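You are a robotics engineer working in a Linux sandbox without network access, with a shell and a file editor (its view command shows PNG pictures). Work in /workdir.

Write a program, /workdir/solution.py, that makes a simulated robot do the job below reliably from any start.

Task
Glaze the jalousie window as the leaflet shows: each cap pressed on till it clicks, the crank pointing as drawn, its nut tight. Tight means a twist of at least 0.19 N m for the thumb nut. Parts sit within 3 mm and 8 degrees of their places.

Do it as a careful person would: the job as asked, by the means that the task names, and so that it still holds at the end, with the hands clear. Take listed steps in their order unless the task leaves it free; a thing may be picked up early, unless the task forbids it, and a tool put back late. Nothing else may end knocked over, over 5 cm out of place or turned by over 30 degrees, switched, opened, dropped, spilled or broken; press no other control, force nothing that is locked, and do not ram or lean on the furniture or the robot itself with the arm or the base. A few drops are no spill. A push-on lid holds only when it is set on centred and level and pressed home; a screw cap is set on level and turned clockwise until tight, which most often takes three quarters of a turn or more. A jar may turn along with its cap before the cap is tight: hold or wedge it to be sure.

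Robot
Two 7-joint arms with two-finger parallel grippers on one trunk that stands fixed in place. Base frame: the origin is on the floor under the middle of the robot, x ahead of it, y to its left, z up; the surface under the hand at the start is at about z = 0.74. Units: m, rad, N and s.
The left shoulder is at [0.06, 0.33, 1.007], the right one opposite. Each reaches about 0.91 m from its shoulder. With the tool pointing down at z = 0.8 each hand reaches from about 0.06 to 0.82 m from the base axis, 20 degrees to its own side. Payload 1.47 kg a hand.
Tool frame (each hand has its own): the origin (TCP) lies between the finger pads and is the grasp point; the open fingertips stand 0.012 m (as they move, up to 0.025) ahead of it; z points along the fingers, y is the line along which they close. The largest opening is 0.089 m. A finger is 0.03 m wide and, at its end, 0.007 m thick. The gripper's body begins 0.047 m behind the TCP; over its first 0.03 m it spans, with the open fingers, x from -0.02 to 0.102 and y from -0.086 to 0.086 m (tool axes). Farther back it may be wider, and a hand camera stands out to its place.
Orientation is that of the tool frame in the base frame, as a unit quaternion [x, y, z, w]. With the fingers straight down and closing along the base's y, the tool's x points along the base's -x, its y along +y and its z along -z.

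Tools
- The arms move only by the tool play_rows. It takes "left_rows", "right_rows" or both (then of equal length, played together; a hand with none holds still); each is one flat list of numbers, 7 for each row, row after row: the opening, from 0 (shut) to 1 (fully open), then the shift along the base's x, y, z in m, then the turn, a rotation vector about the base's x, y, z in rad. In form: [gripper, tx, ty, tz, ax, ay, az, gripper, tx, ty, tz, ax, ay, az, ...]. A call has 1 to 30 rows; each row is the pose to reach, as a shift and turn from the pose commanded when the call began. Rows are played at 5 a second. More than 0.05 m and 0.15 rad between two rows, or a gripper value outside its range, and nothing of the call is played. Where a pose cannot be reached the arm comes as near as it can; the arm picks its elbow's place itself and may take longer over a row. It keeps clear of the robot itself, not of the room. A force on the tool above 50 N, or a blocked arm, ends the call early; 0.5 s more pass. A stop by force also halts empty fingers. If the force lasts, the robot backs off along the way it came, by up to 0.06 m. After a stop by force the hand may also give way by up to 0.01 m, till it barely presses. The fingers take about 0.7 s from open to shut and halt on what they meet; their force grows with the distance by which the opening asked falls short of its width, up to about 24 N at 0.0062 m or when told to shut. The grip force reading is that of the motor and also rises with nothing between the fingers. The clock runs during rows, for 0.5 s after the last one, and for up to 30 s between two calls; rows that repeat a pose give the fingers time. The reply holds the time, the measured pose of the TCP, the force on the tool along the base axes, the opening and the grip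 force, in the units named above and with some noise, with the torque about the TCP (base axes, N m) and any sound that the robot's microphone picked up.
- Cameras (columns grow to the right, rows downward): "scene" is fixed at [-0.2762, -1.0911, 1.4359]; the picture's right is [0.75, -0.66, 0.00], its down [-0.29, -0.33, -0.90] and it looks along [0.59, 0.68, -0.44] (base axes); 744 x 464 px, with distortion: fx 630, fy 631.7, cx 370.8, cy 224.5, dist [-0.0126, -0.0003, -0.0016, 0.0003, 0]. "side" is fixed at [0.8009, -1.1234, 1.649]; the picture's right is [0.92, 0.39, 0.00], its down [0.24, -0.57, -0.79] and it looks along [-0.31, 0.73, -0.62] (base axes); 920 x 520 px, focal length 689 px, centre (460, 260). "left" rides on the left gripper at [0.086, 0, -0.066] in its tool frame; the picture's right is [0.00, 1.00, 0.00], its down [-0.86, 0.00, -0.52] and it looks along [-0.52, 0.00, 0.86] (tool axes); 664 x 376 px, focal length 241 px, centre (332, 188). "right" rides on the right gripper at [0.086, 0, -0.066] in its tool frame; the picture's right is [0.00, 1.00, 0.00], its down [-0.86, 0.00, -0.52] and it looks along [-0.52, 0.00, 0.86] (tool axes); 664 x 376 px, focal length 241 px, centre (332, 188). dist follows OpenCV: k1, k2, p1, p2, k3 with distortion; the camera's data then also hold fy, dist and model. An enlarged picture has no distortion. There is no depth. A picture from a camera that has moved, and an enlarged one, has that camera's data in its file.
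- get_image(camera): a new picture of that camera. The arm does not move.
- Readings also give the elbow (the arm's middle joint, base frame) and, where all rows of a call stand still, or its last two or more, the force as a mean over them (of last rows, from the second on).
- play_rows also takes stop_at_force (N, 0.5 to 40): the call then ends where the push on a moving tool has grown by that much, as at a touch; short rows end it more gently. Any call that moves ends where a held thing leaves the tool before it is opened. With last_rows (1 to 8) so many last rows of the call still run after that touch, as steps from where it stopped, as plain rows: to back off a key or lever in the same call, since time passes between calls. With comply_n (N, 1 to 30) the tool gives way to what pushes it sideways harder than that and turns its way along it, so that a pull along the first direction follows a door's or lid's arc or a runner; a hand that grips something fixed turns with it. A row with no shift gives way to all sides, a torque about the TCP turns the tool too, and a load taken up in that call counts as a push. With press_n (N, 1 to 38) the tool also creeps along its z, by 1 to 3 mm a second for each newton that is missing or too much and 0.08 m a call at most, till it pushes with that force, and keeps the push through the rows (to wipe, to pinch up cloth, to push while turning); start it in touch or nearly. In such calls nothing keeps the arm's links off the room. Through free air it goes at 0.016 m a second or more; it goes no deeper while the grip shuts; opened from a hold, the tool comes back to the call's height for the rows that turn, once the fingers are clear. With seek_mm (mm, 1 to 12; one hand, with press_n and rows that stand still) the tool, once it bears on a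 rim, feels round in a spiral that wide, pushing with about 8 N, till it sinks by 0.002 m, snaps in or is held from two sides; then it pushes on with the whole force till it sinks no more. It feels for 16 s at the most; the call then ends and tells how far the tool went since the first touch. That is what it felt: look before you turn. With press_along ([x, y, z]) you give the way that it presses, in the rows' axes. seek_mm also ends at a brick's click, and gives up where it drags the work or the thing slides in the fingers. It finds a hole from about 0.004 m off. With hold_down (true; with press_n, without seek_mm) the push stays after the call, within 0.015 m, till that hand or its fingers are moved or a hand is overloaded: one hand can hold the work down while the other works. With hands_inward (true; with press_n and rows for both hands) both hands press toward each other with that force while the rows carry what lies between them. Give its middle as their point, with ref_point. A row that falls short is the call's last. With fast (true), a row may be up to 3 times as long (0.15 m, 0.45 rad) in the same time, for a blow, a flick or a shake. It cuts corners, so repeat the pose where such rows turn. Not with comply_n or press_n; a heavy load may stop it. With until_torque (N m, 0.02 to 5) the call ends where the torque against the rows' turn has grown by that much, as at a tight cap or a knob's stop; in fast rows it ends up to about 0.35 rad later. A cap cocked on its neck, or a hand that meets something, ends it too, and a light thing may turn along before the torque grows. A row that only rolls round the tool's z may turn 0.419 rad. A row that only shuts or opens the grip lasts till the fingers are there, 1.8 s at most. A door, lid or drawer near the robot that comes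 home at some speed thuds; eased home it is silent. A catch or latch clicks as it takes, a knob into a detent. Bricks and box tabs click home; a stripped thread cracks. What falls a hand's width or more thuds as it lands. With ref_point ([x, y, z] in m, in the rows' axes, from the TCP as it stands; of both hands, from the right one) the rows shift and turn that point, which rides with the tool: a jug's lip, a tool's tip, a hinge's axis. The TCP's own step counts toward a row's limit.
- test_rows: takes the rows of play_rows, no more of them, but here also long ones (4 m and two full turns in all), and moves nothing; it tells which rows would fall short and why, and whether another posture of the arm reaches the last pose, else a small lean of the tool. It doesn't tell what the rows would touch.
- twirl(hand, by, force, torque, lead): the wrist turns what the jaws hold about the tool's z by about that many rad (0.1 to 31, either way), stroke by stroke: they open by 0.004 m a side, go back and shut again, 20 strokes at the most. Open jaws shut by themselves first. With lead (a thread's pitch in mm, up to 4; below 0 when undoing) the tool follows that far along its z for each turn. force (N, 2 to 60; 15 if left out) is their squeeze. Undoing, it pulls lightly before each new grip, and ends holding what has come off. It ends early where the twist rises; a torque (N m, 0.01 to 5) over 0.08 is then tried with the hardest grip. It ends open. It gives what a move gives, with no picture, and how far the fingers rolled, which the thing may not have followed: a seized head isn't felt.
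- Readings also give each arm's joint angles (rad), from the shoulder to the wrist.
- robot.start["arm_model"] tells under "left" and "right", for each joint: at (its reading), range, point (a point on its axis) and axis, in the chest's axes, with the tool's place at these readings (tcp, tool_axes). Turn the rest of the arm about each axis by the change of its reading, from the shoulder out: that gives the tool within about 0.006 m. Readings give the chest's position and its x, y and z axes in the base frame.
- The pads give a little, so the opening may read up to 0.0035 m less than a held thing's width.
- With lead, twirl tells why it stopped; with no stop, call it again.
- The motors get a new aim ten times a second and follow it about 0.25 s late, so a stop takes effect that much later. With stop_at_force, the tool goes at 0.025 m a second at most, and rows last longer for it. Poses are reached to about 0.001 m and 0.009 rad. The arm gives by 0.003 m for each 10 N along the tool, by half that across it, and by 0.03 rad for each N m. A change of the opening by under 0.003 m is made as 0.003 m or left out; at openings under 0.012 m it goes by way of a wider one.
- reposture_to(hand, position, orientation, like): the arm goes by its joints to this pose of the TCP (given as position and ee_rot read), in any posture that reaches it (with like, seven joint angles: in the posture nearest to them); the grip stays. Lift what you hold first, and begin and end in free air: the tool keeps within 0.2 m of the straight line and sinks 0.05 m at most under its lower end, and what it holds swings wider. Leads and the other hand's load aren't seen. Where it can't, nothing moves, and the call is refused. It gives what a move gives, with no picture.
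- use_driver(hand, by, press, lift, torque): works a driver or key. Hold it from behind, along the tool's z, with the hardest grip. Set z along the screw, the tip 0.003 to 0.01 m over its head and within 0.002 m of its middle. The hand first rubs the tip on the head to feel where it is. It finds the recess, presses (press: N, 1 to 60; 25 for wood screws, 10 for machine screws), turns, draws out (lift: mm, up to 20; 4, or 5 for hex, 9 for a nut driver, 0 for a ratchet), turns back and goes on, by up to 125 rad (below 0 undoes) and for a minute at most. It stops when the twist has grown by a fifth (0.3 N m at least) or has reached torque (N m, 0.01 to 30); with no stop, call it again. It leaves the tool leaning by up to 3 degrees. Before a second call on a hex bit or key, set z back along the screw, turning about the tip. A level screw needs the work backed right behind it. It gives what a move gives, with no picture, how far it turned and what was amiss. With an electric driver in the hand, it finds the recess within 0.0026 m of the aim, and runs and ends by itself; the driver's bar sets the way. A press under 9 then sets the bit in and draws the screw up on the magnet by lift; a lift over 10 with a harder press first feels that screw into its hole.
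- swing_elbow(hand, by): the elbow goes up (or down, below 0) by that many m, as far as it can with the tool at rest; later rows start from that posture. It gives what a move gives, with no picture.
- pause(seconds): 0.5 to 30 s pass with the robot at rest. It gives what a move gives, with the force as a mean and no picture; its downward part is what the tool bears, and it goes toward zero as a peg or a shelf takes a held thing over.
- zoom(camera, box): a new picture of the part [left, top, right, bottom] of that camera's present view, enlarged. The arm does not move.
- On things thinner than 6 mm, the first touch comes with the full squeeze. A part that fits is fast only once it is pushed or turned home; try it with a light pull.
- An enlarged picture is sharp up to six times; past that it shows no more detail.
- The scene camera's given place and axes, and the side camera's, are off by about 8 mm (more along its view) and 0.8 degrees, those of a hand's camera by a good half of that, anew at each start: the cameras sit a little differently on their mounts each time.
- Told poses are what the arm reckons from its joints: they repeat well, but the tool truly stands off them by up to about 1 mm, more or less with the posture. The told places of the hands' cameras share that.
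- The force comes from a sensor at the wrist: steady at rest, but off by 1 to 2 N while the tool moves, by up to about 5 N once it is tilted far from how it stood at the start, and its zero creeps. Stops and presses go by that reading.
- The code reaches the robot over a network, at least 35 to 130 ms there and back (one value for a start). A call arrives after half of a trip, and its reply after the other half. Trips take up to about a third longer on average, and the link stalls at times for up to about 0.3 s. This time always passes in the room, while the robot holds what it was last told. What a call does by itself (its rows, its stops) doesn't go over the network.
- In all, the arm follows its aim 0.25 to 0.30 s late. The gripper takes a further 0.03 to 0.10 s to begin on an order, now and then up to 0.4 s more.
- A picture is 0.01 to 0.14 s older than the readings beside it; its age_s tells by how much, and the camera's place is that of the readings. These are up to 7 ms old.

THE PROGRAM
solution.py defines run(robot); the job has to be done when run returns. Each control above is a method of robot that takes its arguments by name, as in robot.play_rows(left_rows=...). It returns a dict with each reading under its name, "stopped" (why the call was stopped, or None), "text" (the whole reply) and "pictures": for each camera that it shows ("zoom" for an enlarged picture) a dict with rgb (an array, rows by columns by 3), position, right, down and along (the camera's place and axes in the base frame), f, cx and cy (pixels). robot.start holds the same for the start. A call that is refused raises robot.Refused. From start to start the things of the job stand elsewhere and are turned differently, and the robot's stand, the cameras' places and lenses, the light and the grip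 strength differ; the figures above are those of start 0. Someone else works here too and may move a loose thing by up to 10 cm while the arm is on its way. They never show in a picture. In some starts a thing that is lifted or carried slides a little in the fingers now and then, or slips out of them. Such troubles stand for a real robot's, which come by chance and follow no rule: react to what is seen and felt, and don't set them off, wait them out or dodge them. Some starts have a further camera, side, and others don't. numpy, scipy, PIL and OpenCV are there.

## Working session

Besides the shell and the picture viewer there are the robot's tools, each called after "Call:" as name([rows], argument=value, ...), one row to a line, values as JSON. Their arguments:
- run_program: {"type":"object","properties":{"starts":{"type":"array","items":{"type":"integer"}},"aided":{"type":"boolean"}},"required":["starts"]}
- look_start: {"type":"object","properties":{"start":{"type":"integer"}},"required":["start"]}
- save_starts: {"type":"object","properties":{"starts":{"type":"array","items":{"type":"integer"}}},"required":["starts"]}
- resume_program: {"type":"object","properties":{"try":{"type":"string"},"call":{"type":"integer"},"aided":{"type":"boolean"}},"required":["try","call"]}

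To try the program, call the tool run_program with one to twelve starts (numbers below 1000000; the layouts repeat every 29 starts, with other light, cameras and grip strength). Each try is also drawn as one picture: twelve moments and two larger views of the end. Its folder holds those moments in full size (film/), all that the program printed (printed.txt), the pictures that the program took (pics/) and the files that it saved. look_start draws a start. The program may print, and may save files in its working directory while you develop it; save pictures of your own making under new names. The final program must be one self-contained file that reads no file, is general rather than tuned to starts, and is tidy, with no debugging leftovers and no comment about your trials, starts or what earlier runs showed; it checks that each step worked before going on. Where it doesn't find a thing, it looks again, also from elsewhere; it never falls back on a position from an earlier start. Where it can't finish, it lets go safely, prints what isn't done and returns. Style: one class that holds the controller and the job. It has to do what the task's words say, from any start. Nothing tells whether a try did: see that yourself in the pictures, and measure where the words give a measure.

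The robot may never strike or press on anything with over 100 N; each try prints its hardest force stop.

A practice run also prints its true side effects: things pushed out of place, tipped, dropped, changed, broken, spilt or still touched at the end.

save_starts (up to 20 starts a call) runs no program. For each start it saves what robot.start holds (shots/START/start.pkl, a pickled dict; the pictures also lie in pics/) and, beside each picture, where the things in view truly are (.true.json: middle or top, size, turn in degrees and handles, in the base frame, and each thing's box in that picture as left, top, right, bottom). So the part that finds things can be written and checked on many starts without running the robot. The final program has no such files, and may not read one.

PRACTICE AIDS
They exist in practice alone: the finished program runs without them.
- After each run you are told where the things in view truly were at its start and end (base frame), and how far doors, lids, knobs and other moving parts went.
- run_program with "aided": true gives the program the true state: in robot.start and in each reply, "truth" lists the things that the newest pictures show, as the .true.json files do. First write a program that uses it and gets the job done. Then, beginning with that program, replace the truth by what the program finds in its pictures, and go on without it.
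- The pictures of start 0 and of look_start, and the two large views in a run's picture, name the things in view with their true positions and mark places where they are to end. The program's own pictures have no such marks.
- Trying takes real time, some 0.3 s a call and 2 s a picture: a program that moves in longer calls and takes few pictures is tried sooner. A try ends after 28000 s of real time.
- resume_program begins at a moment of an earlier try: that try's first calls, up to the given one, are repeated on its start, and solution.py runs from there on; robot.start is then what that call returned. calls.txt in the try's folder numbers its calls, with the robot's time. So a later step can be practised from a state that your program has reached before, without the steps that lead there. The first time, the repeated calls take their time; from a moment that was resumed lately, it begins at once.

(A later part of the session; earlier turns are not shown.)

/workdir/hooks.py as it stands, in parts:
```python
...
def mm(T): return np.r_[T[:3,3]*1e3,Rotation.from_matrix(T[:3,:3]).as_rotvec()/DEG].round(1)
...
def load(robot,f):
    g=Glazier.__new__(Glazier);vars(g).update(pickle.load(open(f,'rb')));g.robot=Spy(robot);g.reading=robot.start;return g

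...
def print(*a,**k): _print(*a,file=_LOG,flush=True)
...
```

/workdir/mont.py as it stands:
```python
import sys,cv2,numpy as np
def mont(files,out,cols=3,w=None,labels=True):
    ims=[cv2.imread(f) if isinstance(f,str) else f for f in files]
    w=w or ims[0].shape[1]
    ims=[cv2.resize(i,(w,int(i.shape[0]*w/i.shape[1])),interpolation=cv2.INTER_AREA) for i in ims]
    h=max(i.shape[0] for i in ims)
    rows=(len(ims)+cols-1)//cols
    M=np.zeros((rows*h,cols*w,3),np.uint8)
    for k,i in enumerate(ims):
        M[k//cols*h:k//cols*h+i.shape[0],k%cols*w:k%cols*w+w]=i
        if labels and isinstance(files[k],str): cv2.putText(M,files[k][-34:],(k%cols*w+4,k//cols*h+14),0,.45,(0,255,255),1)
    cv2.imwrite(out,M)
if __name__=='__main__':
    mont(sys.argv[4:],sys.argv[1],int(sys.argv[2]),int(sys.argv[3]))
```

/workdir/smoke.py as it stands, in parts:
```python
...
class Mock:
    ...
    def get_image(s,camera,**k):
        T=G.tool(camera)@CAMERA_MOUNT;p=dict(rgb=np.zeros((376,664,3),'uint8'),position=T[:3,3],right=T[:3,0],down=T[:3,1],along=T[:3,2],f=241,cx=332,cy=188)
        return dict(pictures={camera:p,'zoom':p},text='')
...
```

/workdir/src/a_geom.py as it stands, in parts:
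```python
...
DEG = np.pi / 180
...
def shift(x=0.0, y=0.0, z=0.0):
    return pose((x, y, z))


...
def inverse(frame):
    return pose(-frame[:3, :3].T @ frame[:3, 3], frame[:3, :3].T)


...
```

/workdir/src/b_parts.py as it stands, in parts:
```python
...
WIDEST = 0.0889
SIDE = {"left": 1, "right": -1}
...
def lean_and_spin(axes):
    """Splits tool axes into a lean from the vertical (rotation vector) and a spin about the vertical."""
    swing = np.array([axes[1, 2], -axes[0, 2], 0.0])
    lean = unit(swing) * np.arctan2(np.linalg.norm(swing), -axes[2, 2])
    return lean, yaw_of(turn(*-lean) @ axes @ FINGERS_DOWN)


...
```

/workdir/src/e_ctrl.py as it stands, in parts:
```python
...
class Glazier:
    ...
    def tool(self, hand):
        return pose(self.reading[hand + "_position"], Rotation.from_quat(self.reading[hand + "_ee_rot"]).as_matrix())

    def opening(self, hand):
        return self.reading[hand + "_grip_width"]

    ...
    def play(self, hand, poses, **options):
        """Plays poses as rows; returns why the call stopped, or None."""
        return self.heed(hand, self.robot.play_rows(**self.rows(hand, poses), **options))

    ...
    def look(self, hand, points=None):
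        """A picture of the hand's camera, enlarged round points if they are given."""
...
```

```bash
cd /workdir; cat src/e_ctrl.py
```

```text
# ---------------------------------------------------------------- the controller and the job

class Trouble(Exception):
    """A step went wrong in a way that the step itself cannot mend."""


class Slip(Trouble):
    """A part has left the fingers."""


class OutOfReach(Trouble):
    """The arm has stopped short of a pose, without having met anything."""


class Glazier:
    def __init__(self, robot):
        self.robot = robot
        self.reading = robot.start
        self.grip = {hand: 1.0 for hand in SIDE}
        self.mount = {hand: self.told_mount(hand) for hand in SIDE}
        self.mount_error = {hand: np.zeros(6) for hand in SIDE}
        chest = np.array(robot.start["chest position"])
        self.shoulder = {hand: chest + robot.start["arm_model"][hand]["point"][1] for hand in SIDE}
        self.table = TABLE
        self.frame = self.leaflet = self.holder = None
        self.loose = []         # the small parts that lie on the table
        self.racked = []        # the slats that stand in the holder
        self.fitted = []        # all that is on the window
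        self.obstacles = []     # solids round things that were felt but not seen
        self.shunned = []       # tool poses at which a grasp has failed
        self.last_seen = []     # points near which parts that are being looked for were last known to be
        self.troubles = 0       # how often a step has gone wrong
        self.dragged = 0        # how often parts have been slid since one was last taken
        self.clicks = 0         # how many clicks the microphone has picked up
        self.load = {}          # for each hand that holds a part: that part, with its place in the tool frame

    # ------------------------------------------------------------ readings and moves

    def tool(self, hand):
        return pose(self.reading[hand + "_position"], Rotation.from_quat(self.reading[hand + "_ee_rot"]).as_matrix())

    def opening(self, hand):
        return self.reading[hand + "_grip_width"]

    def holds(self, hand):
        return self.opening(hand) > max(0.002, self.load[hand].width - 0.008)

    def carries_slat(self, hand):
        return hand in self.load and self.load[hand].kind == "slat"

    def wrist_roll(self, hand, tool):
        """Roughly what the last joint reads at this pose."""
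        away = tool[:3, 3] - 0.2 * tool[:3, 2] - self.shoulder[hand]
        return wrap(SIDE[hand] * (lean_and_spin(tool[:3, :3])[1] - np.arctan2(away[1], away[0])) - np.pi)

    def wrist(self, hand, tool):
        """The shortest way from the shoulder to the wrist at this pose."""
        along = tool[:3, 2]
        away = tool[:3, 3] - WRIST_LENGTH * along - self.shoulder[hand]
        return away - 0.076 * unit(away - (away @ along) * along)

    def stretch(self, hand, tool):
        return np.linalg.norm(self.wrist(hand, tool))

    def wrist_bend(self, hand, tool):
        """How far the tool points below the line of the forearm, with the elbow up."""
        wrist = self.wrist(hand, tool)
        span, level = np.linalg.norm(wrist), unit(wrist[:2])
        corner = np.arccos(np.clip((span ** 2 + FOREARM ** 2 - UPPER_ARM ** 2) / (2 * span * FOREARM), -1, 1))
        return np.arctan2(-tool[2, 2], tool[:2, 2] @ level) - np.arctan2(-wrist[2], wrist[:2] @ level) - corner - FOREARM_KINK

    def reaches(self, hand, tool, slack=0.0):
        """Whether the hand gets to this pose with its wrist bent, from the height at which it travels, less slack."""
        above = raised(tool, max(0, self.table + TRAVEL_HEIGHT - tool[2, 3]))
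        from_other_arm = np.linalg.norm((apply(tool, (0, 0, -WRIST_LENGTH)) - self.shoulder[OTHER[hand]])[:2])
        return (max(self.stretch(hand, tool), self.stretch(hand, above) - slack) < ARM_STRETCH and from_other_arm > 0.185
                and abs(self.wrist_roll(hand, tool)) < 2.6 and self.wrist_bend(hand, raised(tool, 0.02)) > 0.22)

    def within_reach(self, hand, tool):
        """This pose, drawn toward the shoulder as far as the arm needs."""
        while self.stretch(hand, tool) > ARM_STRETCH - 0.02:
            tool = shift(*0.01 * unit(self.shoulder[hand] - tool[:3, 3])[:2]) @ tool
        return tool

    def rows_to(self, hand, goals, step=0.045, swing=0.14):
        """The poses, one a row, that lead through goals without winding the wrist past its stop."""
        here, poses = self.tool(hand), []
        joint = self.reading[hand + "_joint angles"][6]
        roll = joint + wrap(self.wrist_roll(hand, here) - joint)
        for goal in goals:
            (lean0, spin0), (lean1, spin1) = lean_and_spin(here[:3, :3]), lean_and_spin(goal[:3, :3])
            spin = wrap(spin1 - spin0)
            goal_roll = roll + wrap(self.wrist_roll(hand, goal) - roll)
            if abs(spin) > 0.3 or abs(goal_roll) > 2.9:
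                goal_roll = self.wrist_roll(hand, goal)
                spin += 2 * np.pi * np.round((SIDE[hand] * (goal_roll - roll) - spin) / (2 * np.pi))
            way = goal[:3, 3] - here[:3, 3]
            count = 1 + int(max(np.linalg.norm(way) / step, (abs(spin) + np.linalg.norm(lean1 - lean0)) / swing))
            for part in np.arange(1, count + 1) / count:
                poses.append(pose(here[:3, 3] + part * way, turn(*lean0 + part * (lean1 - lean0))
                                  @ turn(z=spin0 + part * spin) @ FINGERS_DOWN))
            here, roll = goal, goal_roll
        return poses

    def rows(self, hand, poses):
        """The argument of play_rows for these poses, from where the tool stands."""
        here, turned, rows = self.tool(hand), np.zeros(3), []
        for p in poses:
            short = rotation_between(here, p)
            turned = min((short, short - 2 * np.pi * unit(short)), key=lambda t: np.linalg.norm(t - turned))
            rows.append([self.grip[hand], *(p[:3, 3] - here[:3, 3]), *turned])
        return {hand + "_rows": np.ravel(rows).tolist()}

    def play(self, hand, poses, **options):
        """Plays poses as rows; returns why the call stopped, or None."""
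        return self.heed(hand, self.robot.play_rows(**self.rows(hand, poses), **options))

    def heed(self, hand, reading):
        """Takes in the reply to a move."""
        self.reading = reading
        self.clicks += any(line.startswith("heard") and "snap" in line for line in self.reading["text"].splitlines())
        if hand in self.load and ("left the tool" in (self.reading["stopped"] or "") or not self.holds(hand)):
            self.last_seen.append(self.tool(hand)[:3, 3])
            raise Slip(f"the {self.load.pop(hand).kind} slipped from the fingers")
        return self.reading["stopped"]

    def move(self, hand, *goals, step=0.045, brisk=False):
        """Moves through goals in free air."""
        poses = self.rows_to(hand, goals, *((0.055, 0.25) if brisk else (step,)))
        while poses:
            count = 1
            while count < min(30, len(poses)) and np.linalg.norm(rotation_between(self.tool(hand), poses[count])) < 2.9:
                count += 1
            if self.play(hand, poses[:count], fast=brisk):
                raise Trouble(f"the {hand} hand did not get through: {self.reading['stopped']}")
            if distance(self.tool(hand), poses[count - 1]) > 0.012:
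                raise OutOfReach(f"the {hand} hand does not reach where it should")
            poses = poses[count:]

    def settle(self, hand, goal):
        """Moves to a nearby goal and takes up what the arm leaves of the way."""
        for _ in range(3):
            self.move(hand, goal, step=0.025)
            if distance(self.tool(hand), goal) < 0.0007 and np.linalg.norm(rotation_between(self.tool(hand), goal)) < 0.006:
                break

    def feel(self, hand, goal, force, step=0.004, **options):
        """Moves straight toward goal till the push has grown by force; returns whether it has."""
        poses = self.rows_to(hand, [goal], max(step, distance(self.tool(hand), goal) / 29))
        return bool(self.play(hand, poses, stop_at_force=force, **options))

    def set_grip(self, hand, opening):
        self.grip[hand] = float(np.clip(opening / WIDEST, 0, 1))
        self.play(hand, [self.tool(hand)])

    def travel_level(self, hand):
        return self.table + TRAVEL_HEIGHT + 0.08 * self.carries_slat(hand)

    def route(self, hand, goal):
        """The corners of a way up, across over everything on the table, and down to goal."""
        here, relief = self.tool(hand), self.relief()
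        for level in self.travel_level(hand) + np.arange(5) * 0.04:
            up, over = (raised(p, max(0, level - p[2, 3])) for p in (here, goal))
            across = self.rows_to(hand, [up, over])[len(self.rows_to(hand, [up])):-1]
            if all(hand_room(relief, p, self.grip[hand] * WIDEST) == len(MARGINS) for p in across):
                break
        return ([up, up] if up[2, 3] > here[2, 3] + 0.01 else []) + ([over, over, goal] if over[2, 3] > goal[2, 3] else [goal])

    def unwind(self, hand):
        """Brings the arm back to its plain posture, by way of a pose at which the upper arm stands upright."""
        y, z, axes = SIDE[hand] * 0.42, self.table + 0.35, upright(0, 20 * DEG)
        try:
            self.move(hand, *self.route(hand, pose((0.61, y, z), axes)), brisk=not self.carries_slat(hand))
        except OutOfReach:
            if self.tool(hand)[2, 3] < self.travel_level(hand) - 0.005:
                raise
        for x in (0.48, 0.53, 0.57):
            with suppress(self.robot.Refused):
                self.heed(hand, self.robot.reposture_to(hand=hand, position=[x, y, float(z)], like=PLAIN_POSTURE,
                                                        orientation=Rotation.from_matrix(axes).as_quat().tolist()))
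                return

    def travel(self, hand, goal):
        """Goes to goal over everything on the table, first unwinding the arm if a joint would meet its stop."""
        trial = self.robot.test_rows(**self.rows(hand, self.rows_to(hand, self.route(hand, goal), 0.1, 0.4)[:30]))
        if "every row is in reach" not in trial["text"] or abs(np.take(self.reading[hand + "_joint angles"], (0, 2))).max() > 2.4:
            self.unwind(hand)
        self.move(hand, *self.route(hand, goal), brisk=not self.carries_slat(hand))

    def make_way(self, hand):
        """Takes the hand back to its own side."""
        rest = pose((0.36, SIDE[hand] * 0.52, self.table + 0.33), upright(0, 20 * DEG))
        if distance(self.tool(hand), rest) > 0.05:
            self.travel(hand, rest)

    # ------------------------------------------------------------ cameras

    def told_mount(self, hand):
        """Where the pictures' data put the camera on the tool: at its usual place, or well off that along its view."""
        ahead = (inverse(self.tool(hand) @ CAMERA_MOUNT) @ camera_of(self.robot.start["pictures"][hand]))[2, 3]
        return CAMERA_MOUNT @ shift(z=ahead * (abs(ahead) > 0.0015))

    def look(self, hand, points=None):
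        """A picture of the hand's camera, enlarged round points if they are given."""
        size = np.array([664, 376])
        box = [0, 0, *size]
        if points is not None:
            camera = self.tool(hand) @ CAMERA_MOUNT @ twist(self.mount_error[hand])
            pixels = project(Record(camera=camera, f=241.4, centre=size / 2), points)
            half = size / 2 * np.clip((np.ptp(pixels, axis=0) / size).max(), 1 / 6, 1)
            middle = np.clip((pixels.max(0) + pixels.min(0)) / 2, half, size - half)
            box = [*(middle - half), *(middle + half)]
        if box[2] - box[0] > 640:
            picture = self.robot.get_image(camera=hand)["pictures"][hand]
        else:
            picture = self.robot.zoom(camera=hand, box=[round(float(b), 1) for b in box])["pictures"]["zoom"]
        return make_view(picture, self.mount[hand], self.mount_error[hand], self.opening(hand))

    def look_at(self, hand, kind, place, around=0.012):
        corners = apply(place, SHAPES[kind].points)
        return self.look(hand, np.vstack([corners + offset for offset in grid([around, around, 0], 2)]))

    def overhead(self, hand, point, height):
        """The pose at which the camera looks straight down on this point of the table, or the nearest in reach."""
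        axes = upright(0, CAMERA_SLANT)
        return self.within_reach(hand, pose((*point[:2], self.table + height) - axes @ CAMERA_MOUNT[:3, 3], axes))

    def aside(self):
        """A step by which the viewpoints move after each trouble, so that things are seen from elsewhere."""
        return 0.035 * min(1, self.troubles) * turn(z=2.4 * self.troubles)[0]

    def look_down(self, hand, point, height):
        """A picture from above this point of the table, or from as near as the arm gets, with the fingers wide open."""
        with suppress(OutOfReach):
            self.travel(hand, self.overhead(hand, point, height))
        if self.grip[hand] < 1:
            self.set_grip(hand, WIDEST)
        return self.look(hand)

    # ------------------------------------------------------------ what stands where

    def solids(self, without=None):
        """All that is known to stand on the table."""
        solids = self.obstacles + ([] if self.frame is None else moved(self.frame, FRAME_BULK))
        solids += [] if self.leaflet is None else moved(self.leaflet, LEAFLET)
        solids += [] if self.holder is None else moved(self.holder, [HOLDER])
        for part in self.loose + self.racked + self.fitted:
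            solids += [] if part is without else moved(part.place, SHAPES[part.kind].solids)
        return solids

    def relief(self, without=None):
        return make_relief(self.solids(without), self.table)

    def calibrate_camera(self, hand):
        """Finds the camera's mount from pictures of the fingers, wide open and nearly shut."""
        views = []
        for opening, sides in ((0.035, [(-1, 1)]), (WIDEST, [(-1,), (1,)])):
            self.set_grip(hand, opening)
            self.reading = self.robot.pause(seconds=0.5)
            for side in sides:
                corners = [(x, s * (opening / 2 + y), tip_of(opening) + z)
                           for s, x, y, z in product(side, (-0.02, 0.02), (-0.004, 0.024), (0.004, -0.055))]
                views.append(self.look(hand, apply(self.tool(hand), corners)))
        result = max((calibrate(guess, views) for guess in grid([0.004, 0.006, 0.011, 0, 0, 0], 3)), key=lambda r: r.merit)
        if result.merit < 0.28:
            raise Trouble(f"the {hand} camera does not show its fingers well")
        self.mount_error[hand] = result.mount_error
        return views

    def find_window(self):
        """Calibrates both cameras and finds the frame and the leaflet."""
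        fingers, wide = {}, {}
        for hand, y in (("left", 0.45), ("right", -0.05)):
            self.look_down(hand, (0.55, y), 0.47)
            fingers[hand], wide[hand] = self.calibrate_camera(hand), self.look(hand)
        frame = find_frame(list(wide.values()), self.table).place
        for hand, x, y in (("left", 0.02, 0.24), ("right", 0.06, -0.1)):
            view = self.look_down(hand, apply(frame, (x, y, 0)), 0.42)
            found = fit([view], FRAME, frame, [0.01, 0.01, 0.005, 0, 0, 0.03], (0.014, 0.006, 0.003),
                        tries=grid([0.008, 0.008, 0.006, 0, 0, 0.025], 5))
            if found.merit < 0.14:
                raise Trouble("the window frame is not in sight")
            frame = flat(*found.place[:2, 3], self.table, yaw_of(found.place))
            result = calibrate(self.mount_error[hand], fingers[hand], [wide[hand], view], frame)
            self.mount_error[hand], frame = result.mount_error, result.frame
            if hand == "left":
                self.make_way(hand)
        self.frame, self.table = frame, frame[2, 3]
        leaflet = find_leaflet(view, frame)
        self.leaflet = leaflet.place if leaflet.merit > 0.5 else frame @ shift(0.2)

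    def find_slats(self):
        """Finds the holder and the slats that still stand in it."""
        offsets = [y for y in HOLDER_SLOTS if y not in [part.offset for part in self.fitted if part.kind == "slat"]]
        guess = self.frame @ shift(0.04, 0.38) if self.holder is None else self.holder
        for x, y, height in ((0.02, 0, 0.46), (0.02, 0, 0.4), (-0.06, 0.03, 0.43), (0.06, -0.03, 0.43), (0, 0.06, 0.37)):
            view = self.look_down("left", apply(guess, (x, y, 0)) + self.aside(), height)
            holder = find_holder(view, self.frame, offsets, guess)
            if holder.merit < 0.2 or sorted(map(str, holder.colours)) != sorted(SLAT_COLOURS[-len(offsets):]):
                continue
            as_expected, guess = distance(holder.place, guess) < (0.05 if holder.merit > 0.32 else 0.003), holder.place
            if as_expected:
                self.holder = holder.place
                self.racked = [Record(kind="slat", place=holder.place @ shift(0, offset, SLAT_REST), offset=offset, colour=colour)
                               for offset, colour in zip(offsets, holder.colours)]
                return
        raise Trouble("the slats are not in sight")

    def sight_frame(self, views, near):
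        """The frame's place as these pictures show it, true above all round the pose near."""
        others = [s for part in self.racked + self.fitted for s in moved(part.place, SHAPES[part.kind].solids)]
        for hand, part in self.load.items():
            others += moved(self.tool(hand) @ part.held, SHAPES[part.kind].solids)
        frame = fit(views, FRAME, self.frame, [0.003, 0.003, 0.002, 0.004, 0.004, 0.004], (0.006, 0.003, 0.0015), others,
                    grid([0.003, 0.003, 0.002, 0, 0, 0], 5), near)
        return frame.place if frame.merit > 0.12 and frame.seen > 80 else self.frame

    def scan(self, hand, point, height=0.4):
        """Looks down on this point and adds the small parts that show there and are not known yet."""
        self.make_way(OTHER[hand])
        view = self.look_down(hand, point, height)
        correction = self.frame @ inverse(self.sight_frame([view], self.frame))
        view.camera = correction @ view.camera
        for kind, spots in spot_parts(view, self.table, outline(view, [*self.solids(), *view.screens], 1)):
            screens = self.solids()
            u, v = np.round(project(view, apply(spots[0], (0, 0, 0.013)))).astype(int)
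            if self.count(kind) < WANTED[kind] and not outline(view, screens, 1)[v, u]:
                close = self.look_at(hand, kind, spots[0], 0.02)
                close.camera = correction @ close.camera
                self.loose += filter(None, [recognise(close, kind, spots, screens)])

    def count(self, kind):
        return sum(part.kind == kind for part in [*self.loose, *self.racked, *self.fitted, *self.load.values()])

    def survey(self):
        """Looks over the table till all the small parts are found."""
        points = list(apply(self.frame, [(x, y, 0) for x, y in VIEWPOINTS]))
        for point in points[:2] + self.last_seen[::-1] + points[2:]:
            if all(self.count(kind) == number for kind, number in WANTED.items()):
                break
            if not any(np.linalg.norm(part.place[:2, 3] - point[:2]) < 0.003 for part in self.loose):
                self.scan("left" if point[1] > self.frame[1, 3] + 0.1 else "right", point + self.aside())
        self.last_seen = []
```

```bash
cd /workdir; for r in "056_start23 155 160" "056_start48 136 142"; do set -- $r; awk -v a=$2 -v b=$3 '{n=$1+0; if (n>=a && n<=b) print}' runs/$1/calls.txt | cut -c1-700; echo; done; head -c 600 runs/056_start23/calls.txt; ls runs/056_start23 runs/056_start23/pics | head -40; cat src/d_plan.py
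```

```text
155 239.5 s play_rows
156 240.3 s play_rows
157 242.6 s play_rows
158 246.4 s play_rows
159 246.5 s test_rows
160 250.1 s play_rows

136 214.8 s play_rows
137 215.6 s play_rows
138 216.5 s play_rows
139 220.1 s play_rows
140 223.0 s play_rows
141 223.1 s test_rows
142 225.3 s play_rows

1 0.1 s test_rows
2 3.3 s play_rows
3 4.3 s play_rows
4 4.4 s get_image
5 5.6 s play_rows
6 6.6 s pause
7 6.7 s zoom
8 7.8 s play_rows
9 8.9 s pause
10 8.9 s zoom
11 9.0 s zoom
12 13.0 s get_image
13 13.1 s test_rows
14 16.2 s play_rows
15 17.2 s play_rows
16 17.3 s get_image
17 18.4 s play_rows
18 19.5 s pause
19 19.5 s zoom
20 20.7 s play_rows
21 21.8 s pause
22 21.8 s zoom
23 21.9 s zoom
24 25.9 s get_image
25 26.4 s test_rows
26 27.6 s play_rows
27 27.6 s get_image
28 28.1 s test_rows
29 29.3 s play_rows
30 29.3 s test_rows
31 30.8 s play_rows
32 30.8 s get_image
33 32.0 s test_rows
34 33.runs/056_start23:
calls.txt
clearing_the_frame.pkl
far_cap_1.pkl
far_cap_2.pkl
far_cap_3.pkl
far_cap_4.pkl
film
film.png
fit
log.txt
near_cap_1.pkl
near_cap_2.pkl
near_cap_3.pkl
near_cap_4.pkl
pics
printed.txt
slat_1.pkl
slat_2.pkl
slat_3.pkl
slat_4.pkl
solution.py
the_crank.pkl
the_thumb_nut.pkl

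runs/056_start23/pics:
000_left.json
000_left.png
000_right.json
000_right.png
000_scene.json
000_scene.png
000_side.json
000_side.png
004_left.json
004_left.png
008_zoom.json
008_zoom.png
011_zoom.json
011_zoom.png


# ---------------------------------------------------------------- room for the hand, and grasps

MARGINS = (0.0012, 0.0025, 0.005, 0.012)
RIGHTING_GAIN = 5


@lru_cache(maxsize=None)
def hand_points(millimetres):
    """Points all over the hand at this opening, in the tool frame."""
    points = []
    for s in [*finger_solids(millimetres / 1000), *HAND_BODY]:
        front = max(s.top[:, 2].max(), s.bottom[:, 2].max())
        spacing = 0.004 if front > 0 else 0.006 if front > -0.04 else 0.011 if front > -0.17 else 0.02
        corners = np.array([s.bottom, s.top])[:, (0, 1, 3, 2)].reshape(2, 2, 2, 3)
        steps = [np.linspace(0, 1, 2 + int(np.linalg.norm(np.diff(corners, axis=a), axis=3).max() / spacing)) for a in range(3)]
        solid = np.einsum("ai,bj,ck,ijkd->abcd", *[np.c_[1 - t, t] for t in steps], corners)
        skin = np.ones(solid.shape[:3], bool)
        skin[1:-1, 1:-1, 1:-1] = False
        points.append(solid[skin])
    return np.vstack(points)


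def relief_cells(points):
    return np.clip(np.round((points[:, :2] + (0.1, 1.0)) * 1000), 0, (1399, 1999)).astype(np.int32)


def make_relief(solids, table):
    """Height maps (millimetres) of the solids on the table, grown by each of the margins."""
    maps = np.full((len(MARGINS), 1400, 2000), int(1000 * table), np.int16)
    for corners in sorted((corners_of([s]) for s in solids), key=lambda c: c[:, 2].max()):
        hull = cv2.convexHull(relief_cells(corners)[:, ::-1].copy())
        for heights, margin in zip(maps, MARGINS):
            top = int(1000 * (corners[:, 2].max() + margin))
            cv2.fillConvexPoly(heights, hull, top)
            cv2.polylines(heights, [hull], True, top, int(2000 * margin))
    return maps


def room(relief, points):
    """How many of the margins the points keep from all that is under them: 0 where they would touch."""
    rows, columns = relief_cells(points).T
    return int((relief[:, rows, columns] <= 1000 * points[:, 2]).all(1).sum())


def hand_room(relief, tool, opening):
    points = hand_points(round(1000 * opening))
    return room(relief, apply(tool, points[::29])) and room(relief, apply(tool, points))


def grasp(spot, heading, pitch, slide, floor, width, cost=0.0, skew=0.0, across=None):
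    """Fingers round the spot that far along a part, their lowest corner at floor; skew turns the part as they shut."""
    axes = upright(0, pitch)
    tips = np.array([slide + 0.013 * pitch, 0, floor + 0.015 * abs(np.sin(pitch))])
    local = pose(tips - tip_of(width) * axes[:, 2], axes)
    return Record(tool=flat(spot, 0, 0, heading + skew) @ local, held=inverse(flat(spot, 0, 0, heading) @ local),
                  pitch=pitch, slide=slide, floor=floor, skew=skew, width=width, across=across or width, cost=cost)


def leans(kind):
    """Pitches, slides and floors for the fingers, each with its cost; the high floor is for parts between slats."""
    slides, best = (0, -0.004, 0.004, -0.008, 0.008), 0 if kind == "nut" else 20 * DEG
    return ([(pitch, slide, 0.0035, 3 * abs(pitch - best) + (slide / 0.006) ** 2 + 2 * (pitch > 45 * DEG))
             for pitch, slide in product(np.arange(-20, 51, 10) * DEG, slides)]
            + [(pitch, slide, 0.0095, 5 + (slide / 0.006) ** 2) for pitch, slide in product((-3 * DEG, 0), slides)])


def upright_grasps(kind):
    for pitch, slide, floor, cost in leans(kind):
        if kind == "cap":
            for face, skew in product(range(4), np.array([0, -12, 12, -22, 22, -38, 38]) * DEG):
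                width, other = (0.02, 0.023) if face % 2 == 0 else (0.023, 0.02)
                yield grasp(0, face * 90 * DEG, pitch, slide, floor, width, cost + 0.6 * (face % 2) + 10 * abs(skew),
                            skew, width * np.cos(skew) + other * abs(np.sin(skew)))
        elif kind == "nut":
            yield from (grasp(0, h * 15 * DEG, pitch, slide, floor, 0.025, cost) for h in range(24))
        elif floor < 0.005:
            yield from (grasp(0.062, h * 30 * DEG, pitch, slide, 0.015, 0.015, cost + 4) for h in range(12))
            for x, heading, skew in product((0, 0.012, 0.024, 0.036), (0, np.pi), np.array([0, -10, 10]) * DEG):
                width = 0.024 - 0.13 * max(0, x - 0.012)
                if slide == 0:
                    yield grasp(x, heading, pitch, 0, 0.0025, width, cost + 60 * x + 5 * abs(skew),
                                skew, width + 0.04 * abs(skew))


def fallen_grasps(kind, rest):
    """Grasps by which a fallen part is only moved."""
    size = np.ptp(apply(rest, corners_of(SHAPES[kind].solids)), axis=0)
    for (pitch, slide, floor, cost), face, skew in product(leans(kind), range(4), np.array([0, -15, 15, -35, 35]) * DEG):
        width, other = size[1::-1] if face % 2 == 0 else size[:2]
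        if kind != "crank":
            yield grasp(0, face * 90 * DEG, pitch, slide, floor, width, cost + 3 + 5 * abs(skew),
                        skew, width * np.cos(skew) + other * abs(np.sin(skew)))
        elif face % 2 == 0 and not skew and not slide:
            width, across = (0.012, 0.012) if lean_of(rest) > 1 else (0.022, 0.026)
            yield grasp(0.012, face * 90 * DEG, pitch, 0, floor, width, cost + 3, across=across)


def turning_grasps(kind, rest):
    """Grasps on a fallen part, each with an angle by which the hand can roll it about its length before letting go."""
    if kind == "crank" and lean_of(rest) < 1:
        for heading, pitch, angle in product((0, np.pi), np.array([0, 15, 30]) * DEG, (-42 * DEG, 42 * DEG)):
            yield grasp(0.012, heading, pitch, 0, 0.0025, 0.022, 1 + pitch, across=0.026), angle
        return
    handle = apply(rest, (0.062, 0, 0.027) if kind == "crank" else (0, 0, 0.009))
    handle[2] = max(handle[2], 0.007)
    width = 0.015 if kind == "crank" else np.ptp(apply(rest, SHAPES[kind].points)[:, 0])
    for sense, (pitch, last) in product((-1, 1), np.array([(55, -25), (48, -22), (-25, 55), (-14, 56)]) * DEG):
        g = grasp(0, sense * 90 * DEG, pitch, 0, 0, width, 1 + 0.5 * (pitch < 0) + 5 * (80 * DEG - abs(last - pitch)))
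        from_corner = min(0.015, (handle[2] - 0.002 - 0.004 * np.cos(pitch)) / abs(np.sin(pitch)))
        g.tool[:3, 3] = handle - g.tool[:3, :3] @ (np.sign(pitch) * (from_corner - 0.015), 0, tip_of(width) - 0.004)
        if kind != "crank" or pitch > 0:
            yield g, sense * (last - pitch)


def righting_grasps(kind, rest):
    """The turning grasps that bring a fallen part toward upright, with the lie in which it then comes to rest."""
    for g, angle in turning_grasps(kind, rest):
        rolled, quarter = pose(axes=turn(x=angle)), turn(x=np.sign(angle) * 90 * DEG) @ rest[:3, :3]
        if quarter[2, 2] > rest[2, 2] + 0.5:
            lowest = min(apply(rolled @ rest, SHAPES[kind].points)[:, 2].min(),
                         apply(rolled @ g.tool, hand_points(round(1000 * g.across) + 8))[:, 2].min() - 0.002)
            g.held, g.cost = inverse(raised(rolled @ g.tool, -lowest)), g.cost - RIGHTING_GAIN
            g.lie, g.rest = max(((index, flat(0, 0, 0, yaw) @ other.place) for (index, other), yaw
                                 in product(enumerate(LIES[kind]), (0, np.pi))),
                                key=lambda lie: (lie[1][:3, :3] * quarter).sum(0) @ (0.01, 0, 1))
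            yield g


@lru_cache(maxsize=None)
def grasps(kind, index):
    """All ways to take a small part that has this lie, best first, each with the lie in which it sets the part down."""
    rest = LIES[kind][index].place
    found = [Record(**vars(g), lie=index, rest=rest) for g in (fallen_grasps(kind, rest) if index else upright_grasps(kind))]
    found += righting_grasps(kind, rest) if index else []
    for g in found:
        g.tool = inverse(rest) @ g.tool
    return sorted(found, key=lambda g: g.cost)


@lru_cache(maxsize=None)
def fingertip_holds(kind, index):
    """The ways to set the shut fingertips, or the tip of one open finger, just over a part's top, best first."""
    rest, spot = LIES[kind][index].place, 0.01 * (kind == "crank") * (1 if index else 2.4)
    top = apply(rest, corners_of(SHAPES[kind].solids[:1]))[:, 2].max()
    stances = [*product([0], (0, -20, 20, 40), (0, -18, 18)), *product((-0.03, 0.03), (0, -10, 10), [0]),
               *product((0, -0.03, 0.03), (-6, 6), (0, -14, 14, -23, 23))]
    holds = []
    for (face, pitch, roll), along, across in product(stances, (0, -0.5, 0.5, -1, 1), (0, -0.005, 0.005)):
        axes, opening = turn(x=roll * DEG) @ upright(0, pitch * DEG), 2 * abs(face)
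        ends = (face, face + np.sign(face) * 0.006) if face else (-0.006, 0.006)
        tips = np.array(rectangle((-0.0135, 0.0135), ends, tip_of(opening))) @ axes.T
        lowest = tips[tips[:, 2] < tips[:, 2].min() + 0.003].mean(0)
        off = np.array([0.005 * along, across, 0])
        local = pose(off * (3 if abs(pitch) <= 10 else 1, 1, 1) + (top + 0.003) * UP - lowest, axes)
        holds += [Record(tool=inverse(rest) @ flat(spot, 0, 0, heading * DEG) @ local, opening=opening,
                         off=rest[:3, :3].T @ turn(z=heading * DEG) @ off,
                         cost=(abs(pitch) + 3 * abs(roll)) * DEG + 100 * np.linalg.norm(off) + 10 * opening)
                  for heading in range(0, 360, 15)]
    return sorted(holds, key=lambda g: g.cost)
```

```bash
cd /workdir; cat res.py; cat ck.txt; cat mk.sh; cat hooks.py | head -120; ls runs | tail -15
```

```text
@guarded
def run(robot):
    f,first,last=next(l.strip().split('|')[1:] for l in open('/workdir/ck.txt') if abs(float(l.split('|')[0])-robot.start['t'])<1)
    g=load(robot,'/workdir/runs/'+f+'.pkl');old=Glazier.attempt;state=Record(on=False)
    def attempt(s,task,step):
        state.on|=task==first
        if not state.on: return True
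        return old(s,task,step) and task!=last
    Glazier.attempt=attempt
    g.recover();g.glaze()
_scan9=Glazier.scan
def scan(s,*a,**k):
    if s.reading['t']>1400: raise SystemError('too long')
    return _scan9(s,*a,**k)
Glazier.scan=scan
304|044_start97/slat_3|slat 4|slat 4
562|043_start58/near_cap_3|near cap 4|near cap 4
556|043_start60/near_cap_3|near cap 4|near cap 4
#!/bin/bash
cd /workdir; cat src/[a-f]_*.py hooks.py $1 > solution.py; python3 -c "exec(open('/workdir/solution.py').read())" && wc -l solution.py


# ================= development hooks
import os,time,pickle,sys,traceback
np.set_printoptions(precision=1,suppress=True,linewidth=200)
DEV=Record(n=0,t0=time.time(),views=[],g=None,calls=0,verbose=False)
def mm(T): return np.r_[T[:3,3]*1e3,Rotation.from_matrix(T[:3,:3]).as_rotvec()/DEG].round(1)
def dump(v): return dict(rgb=cv2.imencode('.png',v.rgb)[1],told=v.told,camera=v.camera,f=v.f,centre=v.centre,opening=v.opening)
def show(v,items,tag):
    im=(255*(v.rgb[...,::-1]/255.)**.7).astype('uint8').copy()
    for m,T,*scr in items:
        for u in project(v,apply(T,m.points[visible(v,m,T,*scr)])): cv2.circle(im,tuple((u*16).astype(int)),12,(0,0,255),-1,cv2.LINE_AA,4)
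    cv2.putText(im,tag,(4,16),0,.55,(255,255,0),2);DEV.n+=1;os.makedirs('fit',exist_ok=True);cv2.imwrite(f'fit/{DEV.n:03d}.jpg',im);return DEV.n
class Spy:
    def __init__(s,r): s.r=r;s.start=r.start;s.Refused=r.Refused
    def __getattr__(s,n):
        def call(**k):
            o=getattr(s.r,n)(**k);DEV.calls+=1
            if n=='test_rows':
                if 'every row is in reach' not in o['text']: print(f'   [{DEV.calls}] test:',o['text'][:200])
            elif n not in('zoom','get_image'):
                if n=='reposture_to': print(f'   [{DEV.calls}] REPOSTURE',o[k['hand']+'_joint angles'])
                snd=[l for l in o['text'].split('\n') if any(w in l.lower() for w in('sound','click','thud','heard','crack','short'))]
                if o.get('stopped') or snd or DEV.verbose or n=='twirl': print(f'   [{DEV.calls}] t={o.get("t")} {n}',{a:b for a,b in k.items() if 'rows' not in a},'STOP' if o.get('stopped') else '',o.get('stopped') or '',(o['text'] if DEV.verbose>1 or n=='twirl' else snd))
            return o
        return call
_recognise=recognise
def recognise(v,kind,spots,scr):
    t=time.time();r=_recognise(v,kind,spots,scr)
    n=show(v,[(SHAPES[kind],r.place,scr)] if r else [],f'{kind} {r and r.lie}')
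    pickle.dump(dict(view=dump(v),kind=kind,spots=spots,screens=scr,vscreens=v.screens),open(f'fit/{n:03d}.pkl','wb'))
    print(f'   part#{n} {kind}',f'lie {r.lie} {mm(r.place)[[0,1,2]]} yaw {yaw_of(r.place@inverse(LIES[kind][r.lie].place))/DEG:.0f}' if r else f'none {mm(spots[0])[:2]}',f'{time.time()-t:.1f}s');return r
def save(g,name):
    pickle.dump({k:v for k,v in vars(g).items() if k not in('robot','reading')},open(f'{name}.pkl','wb'))
    print(f'== {name}: call {DEV.calls} t={g.reading["t"]:.0f} real={time.time()-DEV.t0:.0f}',flush=True)
def load(robot,f):
    g=Glazier.__new__(Glazier);vars(g).update(pickle.load(open(f,'rb')));g.robot=Spy(robot);g.reading=robot.start;return g

_LOG=open('log.txt','w')
_print=print
def print(*a,**k): _print(*a,file=_LOG,flush=True)
_fit=fit
def fit(views,shape,place,sigmas,reaches,screens=(),tries=None,pivot=None):
    r=_fit(views,shape,place,sigmas,reaches,screens,tries,pivot);who=sys._getframe(1).f_code.co_name
    if who=='<genexpr>' and shape is SHAPES['slat']: who='side'
    if who not in('fit_lying','<genexpr>') or who=='fit_lying' and sys._getframe(2).f_code.co_name=='come_down':
        P=place if pivot is None else pivot
        n=show(views[-1],[(shape,r.place,screens)],f'{who} m{r.merit:.2f} n{r.seen}')
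        print(f'   fit#{n} [{DEV.calls}] {who} m{r.merit:.2f} n{r.seen} d',mm(inverse(P)@r.place@inverse(place)@P))
        pickle.dump(dict(views=[dump(v) for v in views],place=place,found=r.place,pivot=pivot,screens=list(screens),vscreens=[v.screens for v in views]),open(f'fit/{n:03d}.pkl','wb'))
    return r
def desc(p):
    g=p.grasp;T=p.part.place@g.tool;return f"{p.part.kind} lie {p.part.lie} skew {g.skew/DEG:.0f} floor {g.floor*1e3:.0f} at {mm(p.part.place)[[0,1,5]]} {p.hand} cost {p.cost:.1f} pitch {g.pitch/DEG:.0f} slide {g.slide*1e3:.0f} w {g.width*1e3:.0f} open {p.opening*1e3:.0f} head {wrap(lean_and_spin(T[:3,:3])[1]+np.pi)/DEG:.0f}"
_take=Glazier.take
def take(s,plan,ready=False):
    print(f' take [{DEV.calls}]','ready' if ready else 'any',desc(plan));_take(s,plan,ready);print('   lifted t=',s.reading['t'],round(s.opening(plan.hand)*1e3,1),s.reading[plan.hand+'_grasp_force'],s.reading[plan.hand+'_force'])
Glazier.take=take
def guarded(f):
    def run(robot):
        try: f(robot)
        except Exception: print(traceback.format_exc());_print(traceback.format_exc()[-300:])
        _print('real',round(time.time()-DEV.t0))
    return run
def truth(g,hand,*names):
    for t in g.robot.get_image(camera=hand).get('truth') or []:
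        if any(n in t['name'] for n in names): print('   truth',t['name'],t['centre'],'yaw',t['yaw'],'tilt',t['tilt'],t['foot_top_z'])
_attempt=Glazier.attempt
def attempt(s,task,step):
    r=_attempt(s,task,step);save(s,task.replace(' ','_'));return r
Glazier.attempt=attempt
DEV.truth=None
_lower=Glazier.lower
def lower(s,hand,seat,height,force,step=.001):
    r=_lower(s,hand,seat,height,force,step)
    if s.load[hand].kind!='slat' or height<0 or r>height+.002: print(f'   [{DEV.calls}] lower to {height*1e3:.1f} f{force} -> {r*1e3:.1f}',mm(inverse(seat)@s.tool(hand)@s.load[hand].held),s.reading[hand+'_force'],'STOP' if s.reading['stopped'] else '')
    return r
Glazier.lower=lower
_drag=Glazier.drag
def drag(s,plan):
    print(f' drag [{DEV.calls}]',plan.hand,plan.part.kind,mm(plan.part.place)[[0,1,5]],plan.way*1e3,round(plan.grasp.cost,2));_drag(s,plan)
Glazier.drag=drag
053_start25
053_start26
055_start15
056_start15
056_start16
056_start23
056_start44
056_start45
056_start46
056_start47
056_start48
056_start49
056_start50
056_start52
056_start73
```

```bash
cd /workdir; cat > p_drag.py <<'E'
@guarded
def run(robot):
    st=robot.start
    name,way={23:('056_start23',(.0508,-.021,0)),48:('056_start48',(.0389,-.0389,0))}[23 if st['t']>235 else 48]
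    g=load(robot,'/workdir/runs/'+name+'/clearing_the_frame.pkl');g.load={}
    g.grip={h:g.opening(h)/WIDEST for h in SIDE}
    if g.grip['left']<.05:g.grip['left']=0.
    def rep():
        r=g.reading;T=g.tool('left');print(r['t'],mm(inverse(g.frame)@T)[:3],np.r_[lean_and_spin(T[:3,:3])[0],lean_and_spin(T[:3,:3])[1]]/DEG,r['left_force'],r['left_ft_torque'],r['left_joint angles'],r['left_elbow'],r['left_grip_width'],r.get('stopped'))
    rep();g.look('left');start=g.tool('left');way=np.array(way)
    g.play('left',[start]*6,press_n=4,press_along=[0,0,-1]);rep();g.look('left')
    for k in range(5):
        here=g.tool('left')
        g.play('left',[shift(*p*way/14)@here for p in (1,2,3)],press_n=4,press_along=[0,0,-1]);rep();g.look('left')
        if g.reading['stopped']: print(g.reading['text']);break
    g.robot.get_image(camera='scene')
E
./mk.sh p_drag.py
```

```text
1941 solution.py
```

Call:
resume_program(try="056_start23", call=157)

```text
start 23: the program ran to its end; ended at 251 s after 14 calls; force stops 0; side effects: none; picture: runs/057_start23/film.png
truly, at the start (base frame, m): green slat middle [0.459, 0.571, 0.798], turned -81.0 degrees; green slat middle [0.471, 0.492, 0.798], turned -81.0 degrees; frosted slat middle [0.453, 0.61, 0.798], turned -81.0 degrees; frosted slat middle [0.465, 0.531, 0.798], turned -81.0 degrees; window crank middle [0.505, 0.12, 0.757], turned -28.0 degrees; clip cap middle [0.638, 0.026, 0.748], turned -171.0 degrees; clip cap middle [0.553, -0.17, 0.748], turned 16.0 degrees; clip cap middle [0.53, 0.046, 0.748], turned -67.0 degrees; clip cap middle [0.408, -0.239, 0.748], turned 58.0 degrees; clip cap middle [0.619, 0.177, 0.748], turned 85.0 degrees; clip cap middle [0.429, 0.016, 0.748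], turned -48.0 degrees; clip cap middle [0.615, -0.182, 0.748], turned 116.0 degrees; clip cap middle [0.578, -0.274, 0.748], turned -6.0 degrees; thumb nut middle [0.322, -0.058, 0.747], turned -70.0 degrees; slat holder middle [0.462, 0.551, 0.76], turned -81.0 degrees; leaflet middle [0.807, 0.08, 0.873], turned -91.0 degrees
truly, at the end (base frame, m): green slat middle [0.459, 0.571, 0.798], turned -81.0 degrees; green slat middle [0.471, 0.492, 0.798], turned -81.0 degrees; frosted slat middle [0.453, 0.61, 0.798], turned -81.0 degrees; frosted slat middle [0.465, 0.531, 0.798], turned -81.0 degrees; window crank middle [0.419, -0.085, 0.757], turned 1.0 degrees; clip cap middle [0.51, -0.065, 0.748], turned 90.0 degrees; clip cap middle [0.553, -0.17, 0.748], turned 16.0 degrees; clip cap middle [0.492, -0.125, 0.748], turned -120.0 degrees; clip cap middle [0.408, -0.239, 0.748], turned 58.0 degrees; clip cap middle [0.654, 0.161, 0.755], turned 81.0 degrees; clip cap middle [0.432, -0.146, 0.748], turned -90.0 degrees; clip cap middle [0.615, -0.182, 0.748], turned 116.0 degrees; clip cap middle [0.578, -0.274, 0.748], turned -6.0 degrees; thumb nut middle [0.322, -0.058, 0.747], turned -70.0 degrees; leaflet middle [0.807, 0.08, 0.873], turned -91.0 degrees; slat holder middle [0.462, 0.551, 0.76], turned -81.0 degrees
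real 205
```

Call:
resume_program(try="056_start48", call=139)

```text
start 48: the program ran to its end; ended at 229 s after 14 calls; force stops 0; side effects: none; picture: runs/058_start48/film.png
truly, at the start (base frame, m): green slat middle [0.508, 0.828, 0.798], turned -102.0 degrees; green slat middle [0.491, 0.75, 0.798], turned -102.0 degrees; frosted slat middle [0.516, 0.867, 0.798], turned -102.0 degrees; frosted slat middle [0.499, 0.789, 0.798], turned -102.0 degrees; window crank middle [0.544, 0.012, 0.757], turned 142.0 degrees; clip cap middle [0.563, 0.304, 0.748], turned -1.0 degrees; clip cap middle [0.641, -0.044, 0.748], turned 8.0 degrees; clip cap middle [0.447, -0.035, 0.748], turned -122.0 degrees; clip cap middle [0.604, 0.168, 0.748], turned -99.0 degrees; clip cap middle [0.427, 0.455, 0.748], turned 100.0 degrees; clip cap middle [0.418, 0.066, 0.748], turned -73.0 degrees; clip cap middle [0.335, 0.053, 0.748], turned -111.0 degrees; clip cap middle [0.566, 0.418, 0.748], turned 108.0 degrees; thumb nut middle [0.622, 0.25, 0.747], turned 63.0 degrees; leaflet middle [0.733, 0.517, 0.873], turned -91.0 degrees
truly, at the end (base frame, m): green slat middle [0.508, 0.828, 0.798], turned -102.0 degrees; green slat middle [0.491, 0.75, 0.798], turned -102.0 degrees; frosted slat middle [0.516, 0.867, 0.798], turned -102.0 degrees; frosted slat middle [0.499, 0.789, 0.798], turned -102.0 degrees; window crank middle [0.544, 0.012, 0.757], turned 142.0 degrees; clip cap middle [0.566, 0.302, 0.748], turned 4.0 degrees; clip cap middle [0.641, -0.044, 0.748], turned 8.0 degrees; clip cap middle [0.447, -0.035, 0.748], turned -122.0 degrees; clip cap middle [0.604, 0.168, 0.748], turned -99.0 degrees; clip cap middle [0.321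, 0.186, 0.748], turned 90.0 degrees; clip cap middle [0.418, 0.066, 0.748], turned -73.0 degrees; clip cap middle [0.335, 0.053, 0.748], turned -111.0 degrees; clip cap middle [0.441, 0.186, 0.748], turned 90.0 degrees; thumb nut middle [0.379, 0.185, 0.747], turned 151.0 degrees; leaflet middle [0.733, 0.517, 0.873], turned -91.0 degrees
real 187
```

```bash
cd /workdir; for r in 057_start23 058_start48; do cat runs/$r/log.txt | cut -c1-330; ls runs/$r/pics | grep png | tail -9| tr '\n' ' '; echo; done; rm -f v/a.png; python3 mont.py v/a.png 3 1800 $(ls runs/057_start23/pics/*left.png | tail -7 | sed -n '1p;3p;5p') $(ls runs/058_start48/pics/*left.png | tail -7| sed -n '1p;3p;5p')
```

```text
242.6 [158.7  -8.7  43. ] [  -5.     3.4    0.  -125.9] [-0.1, 0.3, -0.2] [-0.05, -0.02, 0.02] [-2.211, -0.897, 2.215, 1.646, 0.894, 1.112, 0.644] [0.242, 0.1559, 1.1649] 0.0 None
244.5 [159.6  -8.8  42.2] [  -5.     3.4    0.  -125.9] [-1.6, 0.6, 4.9] [-0.06, 0.0, 0.01] [-2.211, -0.901, 2.215, 1.644, 0.897, 1.11, 0.642] [0.243, 0.1552, 1.164] 0.0 None
245.7 [170.6 -12.7  42.1] [  -5.     3.4    0.  -125.9] [-0.6, 1.1, 3.9] [-0.02, 0.08, 0.02] [-2.239, -0.93, 2.224, 1.583, 0.897, 1.133, 0.66] [0.25, 0.1569, 1.1569] 0.0 None
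246.9 [181.6 -17.7  42.1] [  -4.9    3.4    0.  -126. ] [-1.5, 0.7, 4.6] [-0.05, 0.03, 0.01] [-2.269, -0.96, 2.234, 1.518, 0.899, 1.157, 0.677] [0.2581, 0.158, 1.1491] 0.0 None
248.2 [192.4 -21.7  42.4] [  -5.     3.4    0.  -125.9] [-1.1, 1.2, 5.2] [-0.01, 0.06, -0.02] [-2.297, -0.988, 2.241, 1.456, 0.901, 1.18, 0.696] [0.2649, 0.1611, 1.141] 0.0 None
249.4 [202.4 -26.7  40.6] [  -5.     3.5    0.  -126. ] [0.3, 0.3, 2.0] [-0.03, 0.06, 0.0] [-2.327, -1.021, 2.251, 1.388, 0.904, 1.203, 0.716] [0.273, 0.1642, 1.132] 0.0 None
250.6 [213.6 -31.2  38.1] [  -5.     3.5    0.  -125.9] [0.3, 0.4, 0.6] [-0.08, -0.02, 0.02] [-2.36, -1.056, 2.262, 1.312, 0.908, 1.223, 0.738] [0.2809, 0.1673, 1.1221] 0.0 None
188_left.png 190_left.png 192_left.png 195_left.png 197_left.png 199_left.png 201_left.png 202_scene.png 
220.1 [ 158.3 -140.1   43.7] [  1.8   6.    0.  163.9] [0.2, -0.6, 0.0] [0.09, 0.04, -0.02] [-0.19, 0.489, 0.265, 1.946, -0.201, 0.836, -0.087] [0.242, 0.3508, 1.2419] 0.0 None
222.0 [ 159.7 -140.    41. ] [  1.7   5.7   0.  163.9] [0.7, -0.6, 4.7] [0.11, 0.04, -0.01] [-0.188, 0.496, 0.264, 1.946, -0.202, 0.826, -0.084] [0.243, 0.351, 1.2411] 0.0 None
223.3 [ 166.5 -146.6   40.5] [  1.8   6.    0.  163.9] [0.1, 1.4, 3.7] [0.12, 0.14, -0.03] [-0.171, 0.52, 0.262, 1.906, -0.208, 0.846, -0.072] [0.249, 0.349, 1.2359] 0.0 None
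224.6 [ 174.8 -156.4   39.5] [  1.8   6.    0.  163.9] [0.5, 0.0, 3.2] [0.14, 0.08, -0.02] [-0.152, 0.548, 0.264, 1.866, -0.209, 0.862, -0.056] [0.2559, 0.3461, 1.2309] 0.0 None
225.8 [ 183.  -164.7   38.3] [  1.8   6.    0.  163.8] [1.0, -1.1, 1.3] [0.11, 0.1, -0.01] [-0.136, 0.574, 0.262, 1.824, -0.211, 0.876, -0.044] [0.262, 0.344, 1.2251] 0.0 None
227.1 [ 191.6 -173.3   34.5] [  1.8   6.    0.  163.9] [0.0, -0.6, -0.3] [0.08, 0.0, -0.01] [-0.115, 0.609, 0.26, 1.78, -0.216, 0.888, -0.028] [0.2691, 0.3409, 1.2181] 0.0 None
228.4 [ 200.1 -181.4   29.6] [  1.6   5.9   0.  163.9] [0.3, -0.9, -0.2] [0.13, 0.05, -0.02] [-0.098, 0.646, 0.257, 1.735, -0.22, 0.897, -0.016] [0.277, 0.3379, 1.2111] 0.0 None
167_left.png 169_left.png 172_left.png 174_left.png 176_left.png 178_left.png 180_left.png 181_scene.png 
```

View /workdir/v/a.png

```text
read_image /workdir/v/a.png failed: ret.returncode=1, ret.stderr=b'convert: the picture is 5400x2038 pixels; each side may be at most 4096\n'
```

```bash
cd /workdir; rm -f v/a.png; python3 mont.py v/a.png 3 600 $(ls runs/057_start23/pics/*left.png | tail -7 | sed -n '1p;3p;5p') $(ls runs/058_start48/pics/*left.png | tail -7| sed -n '1p;3p;5p')
```

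```text
(no output)
```

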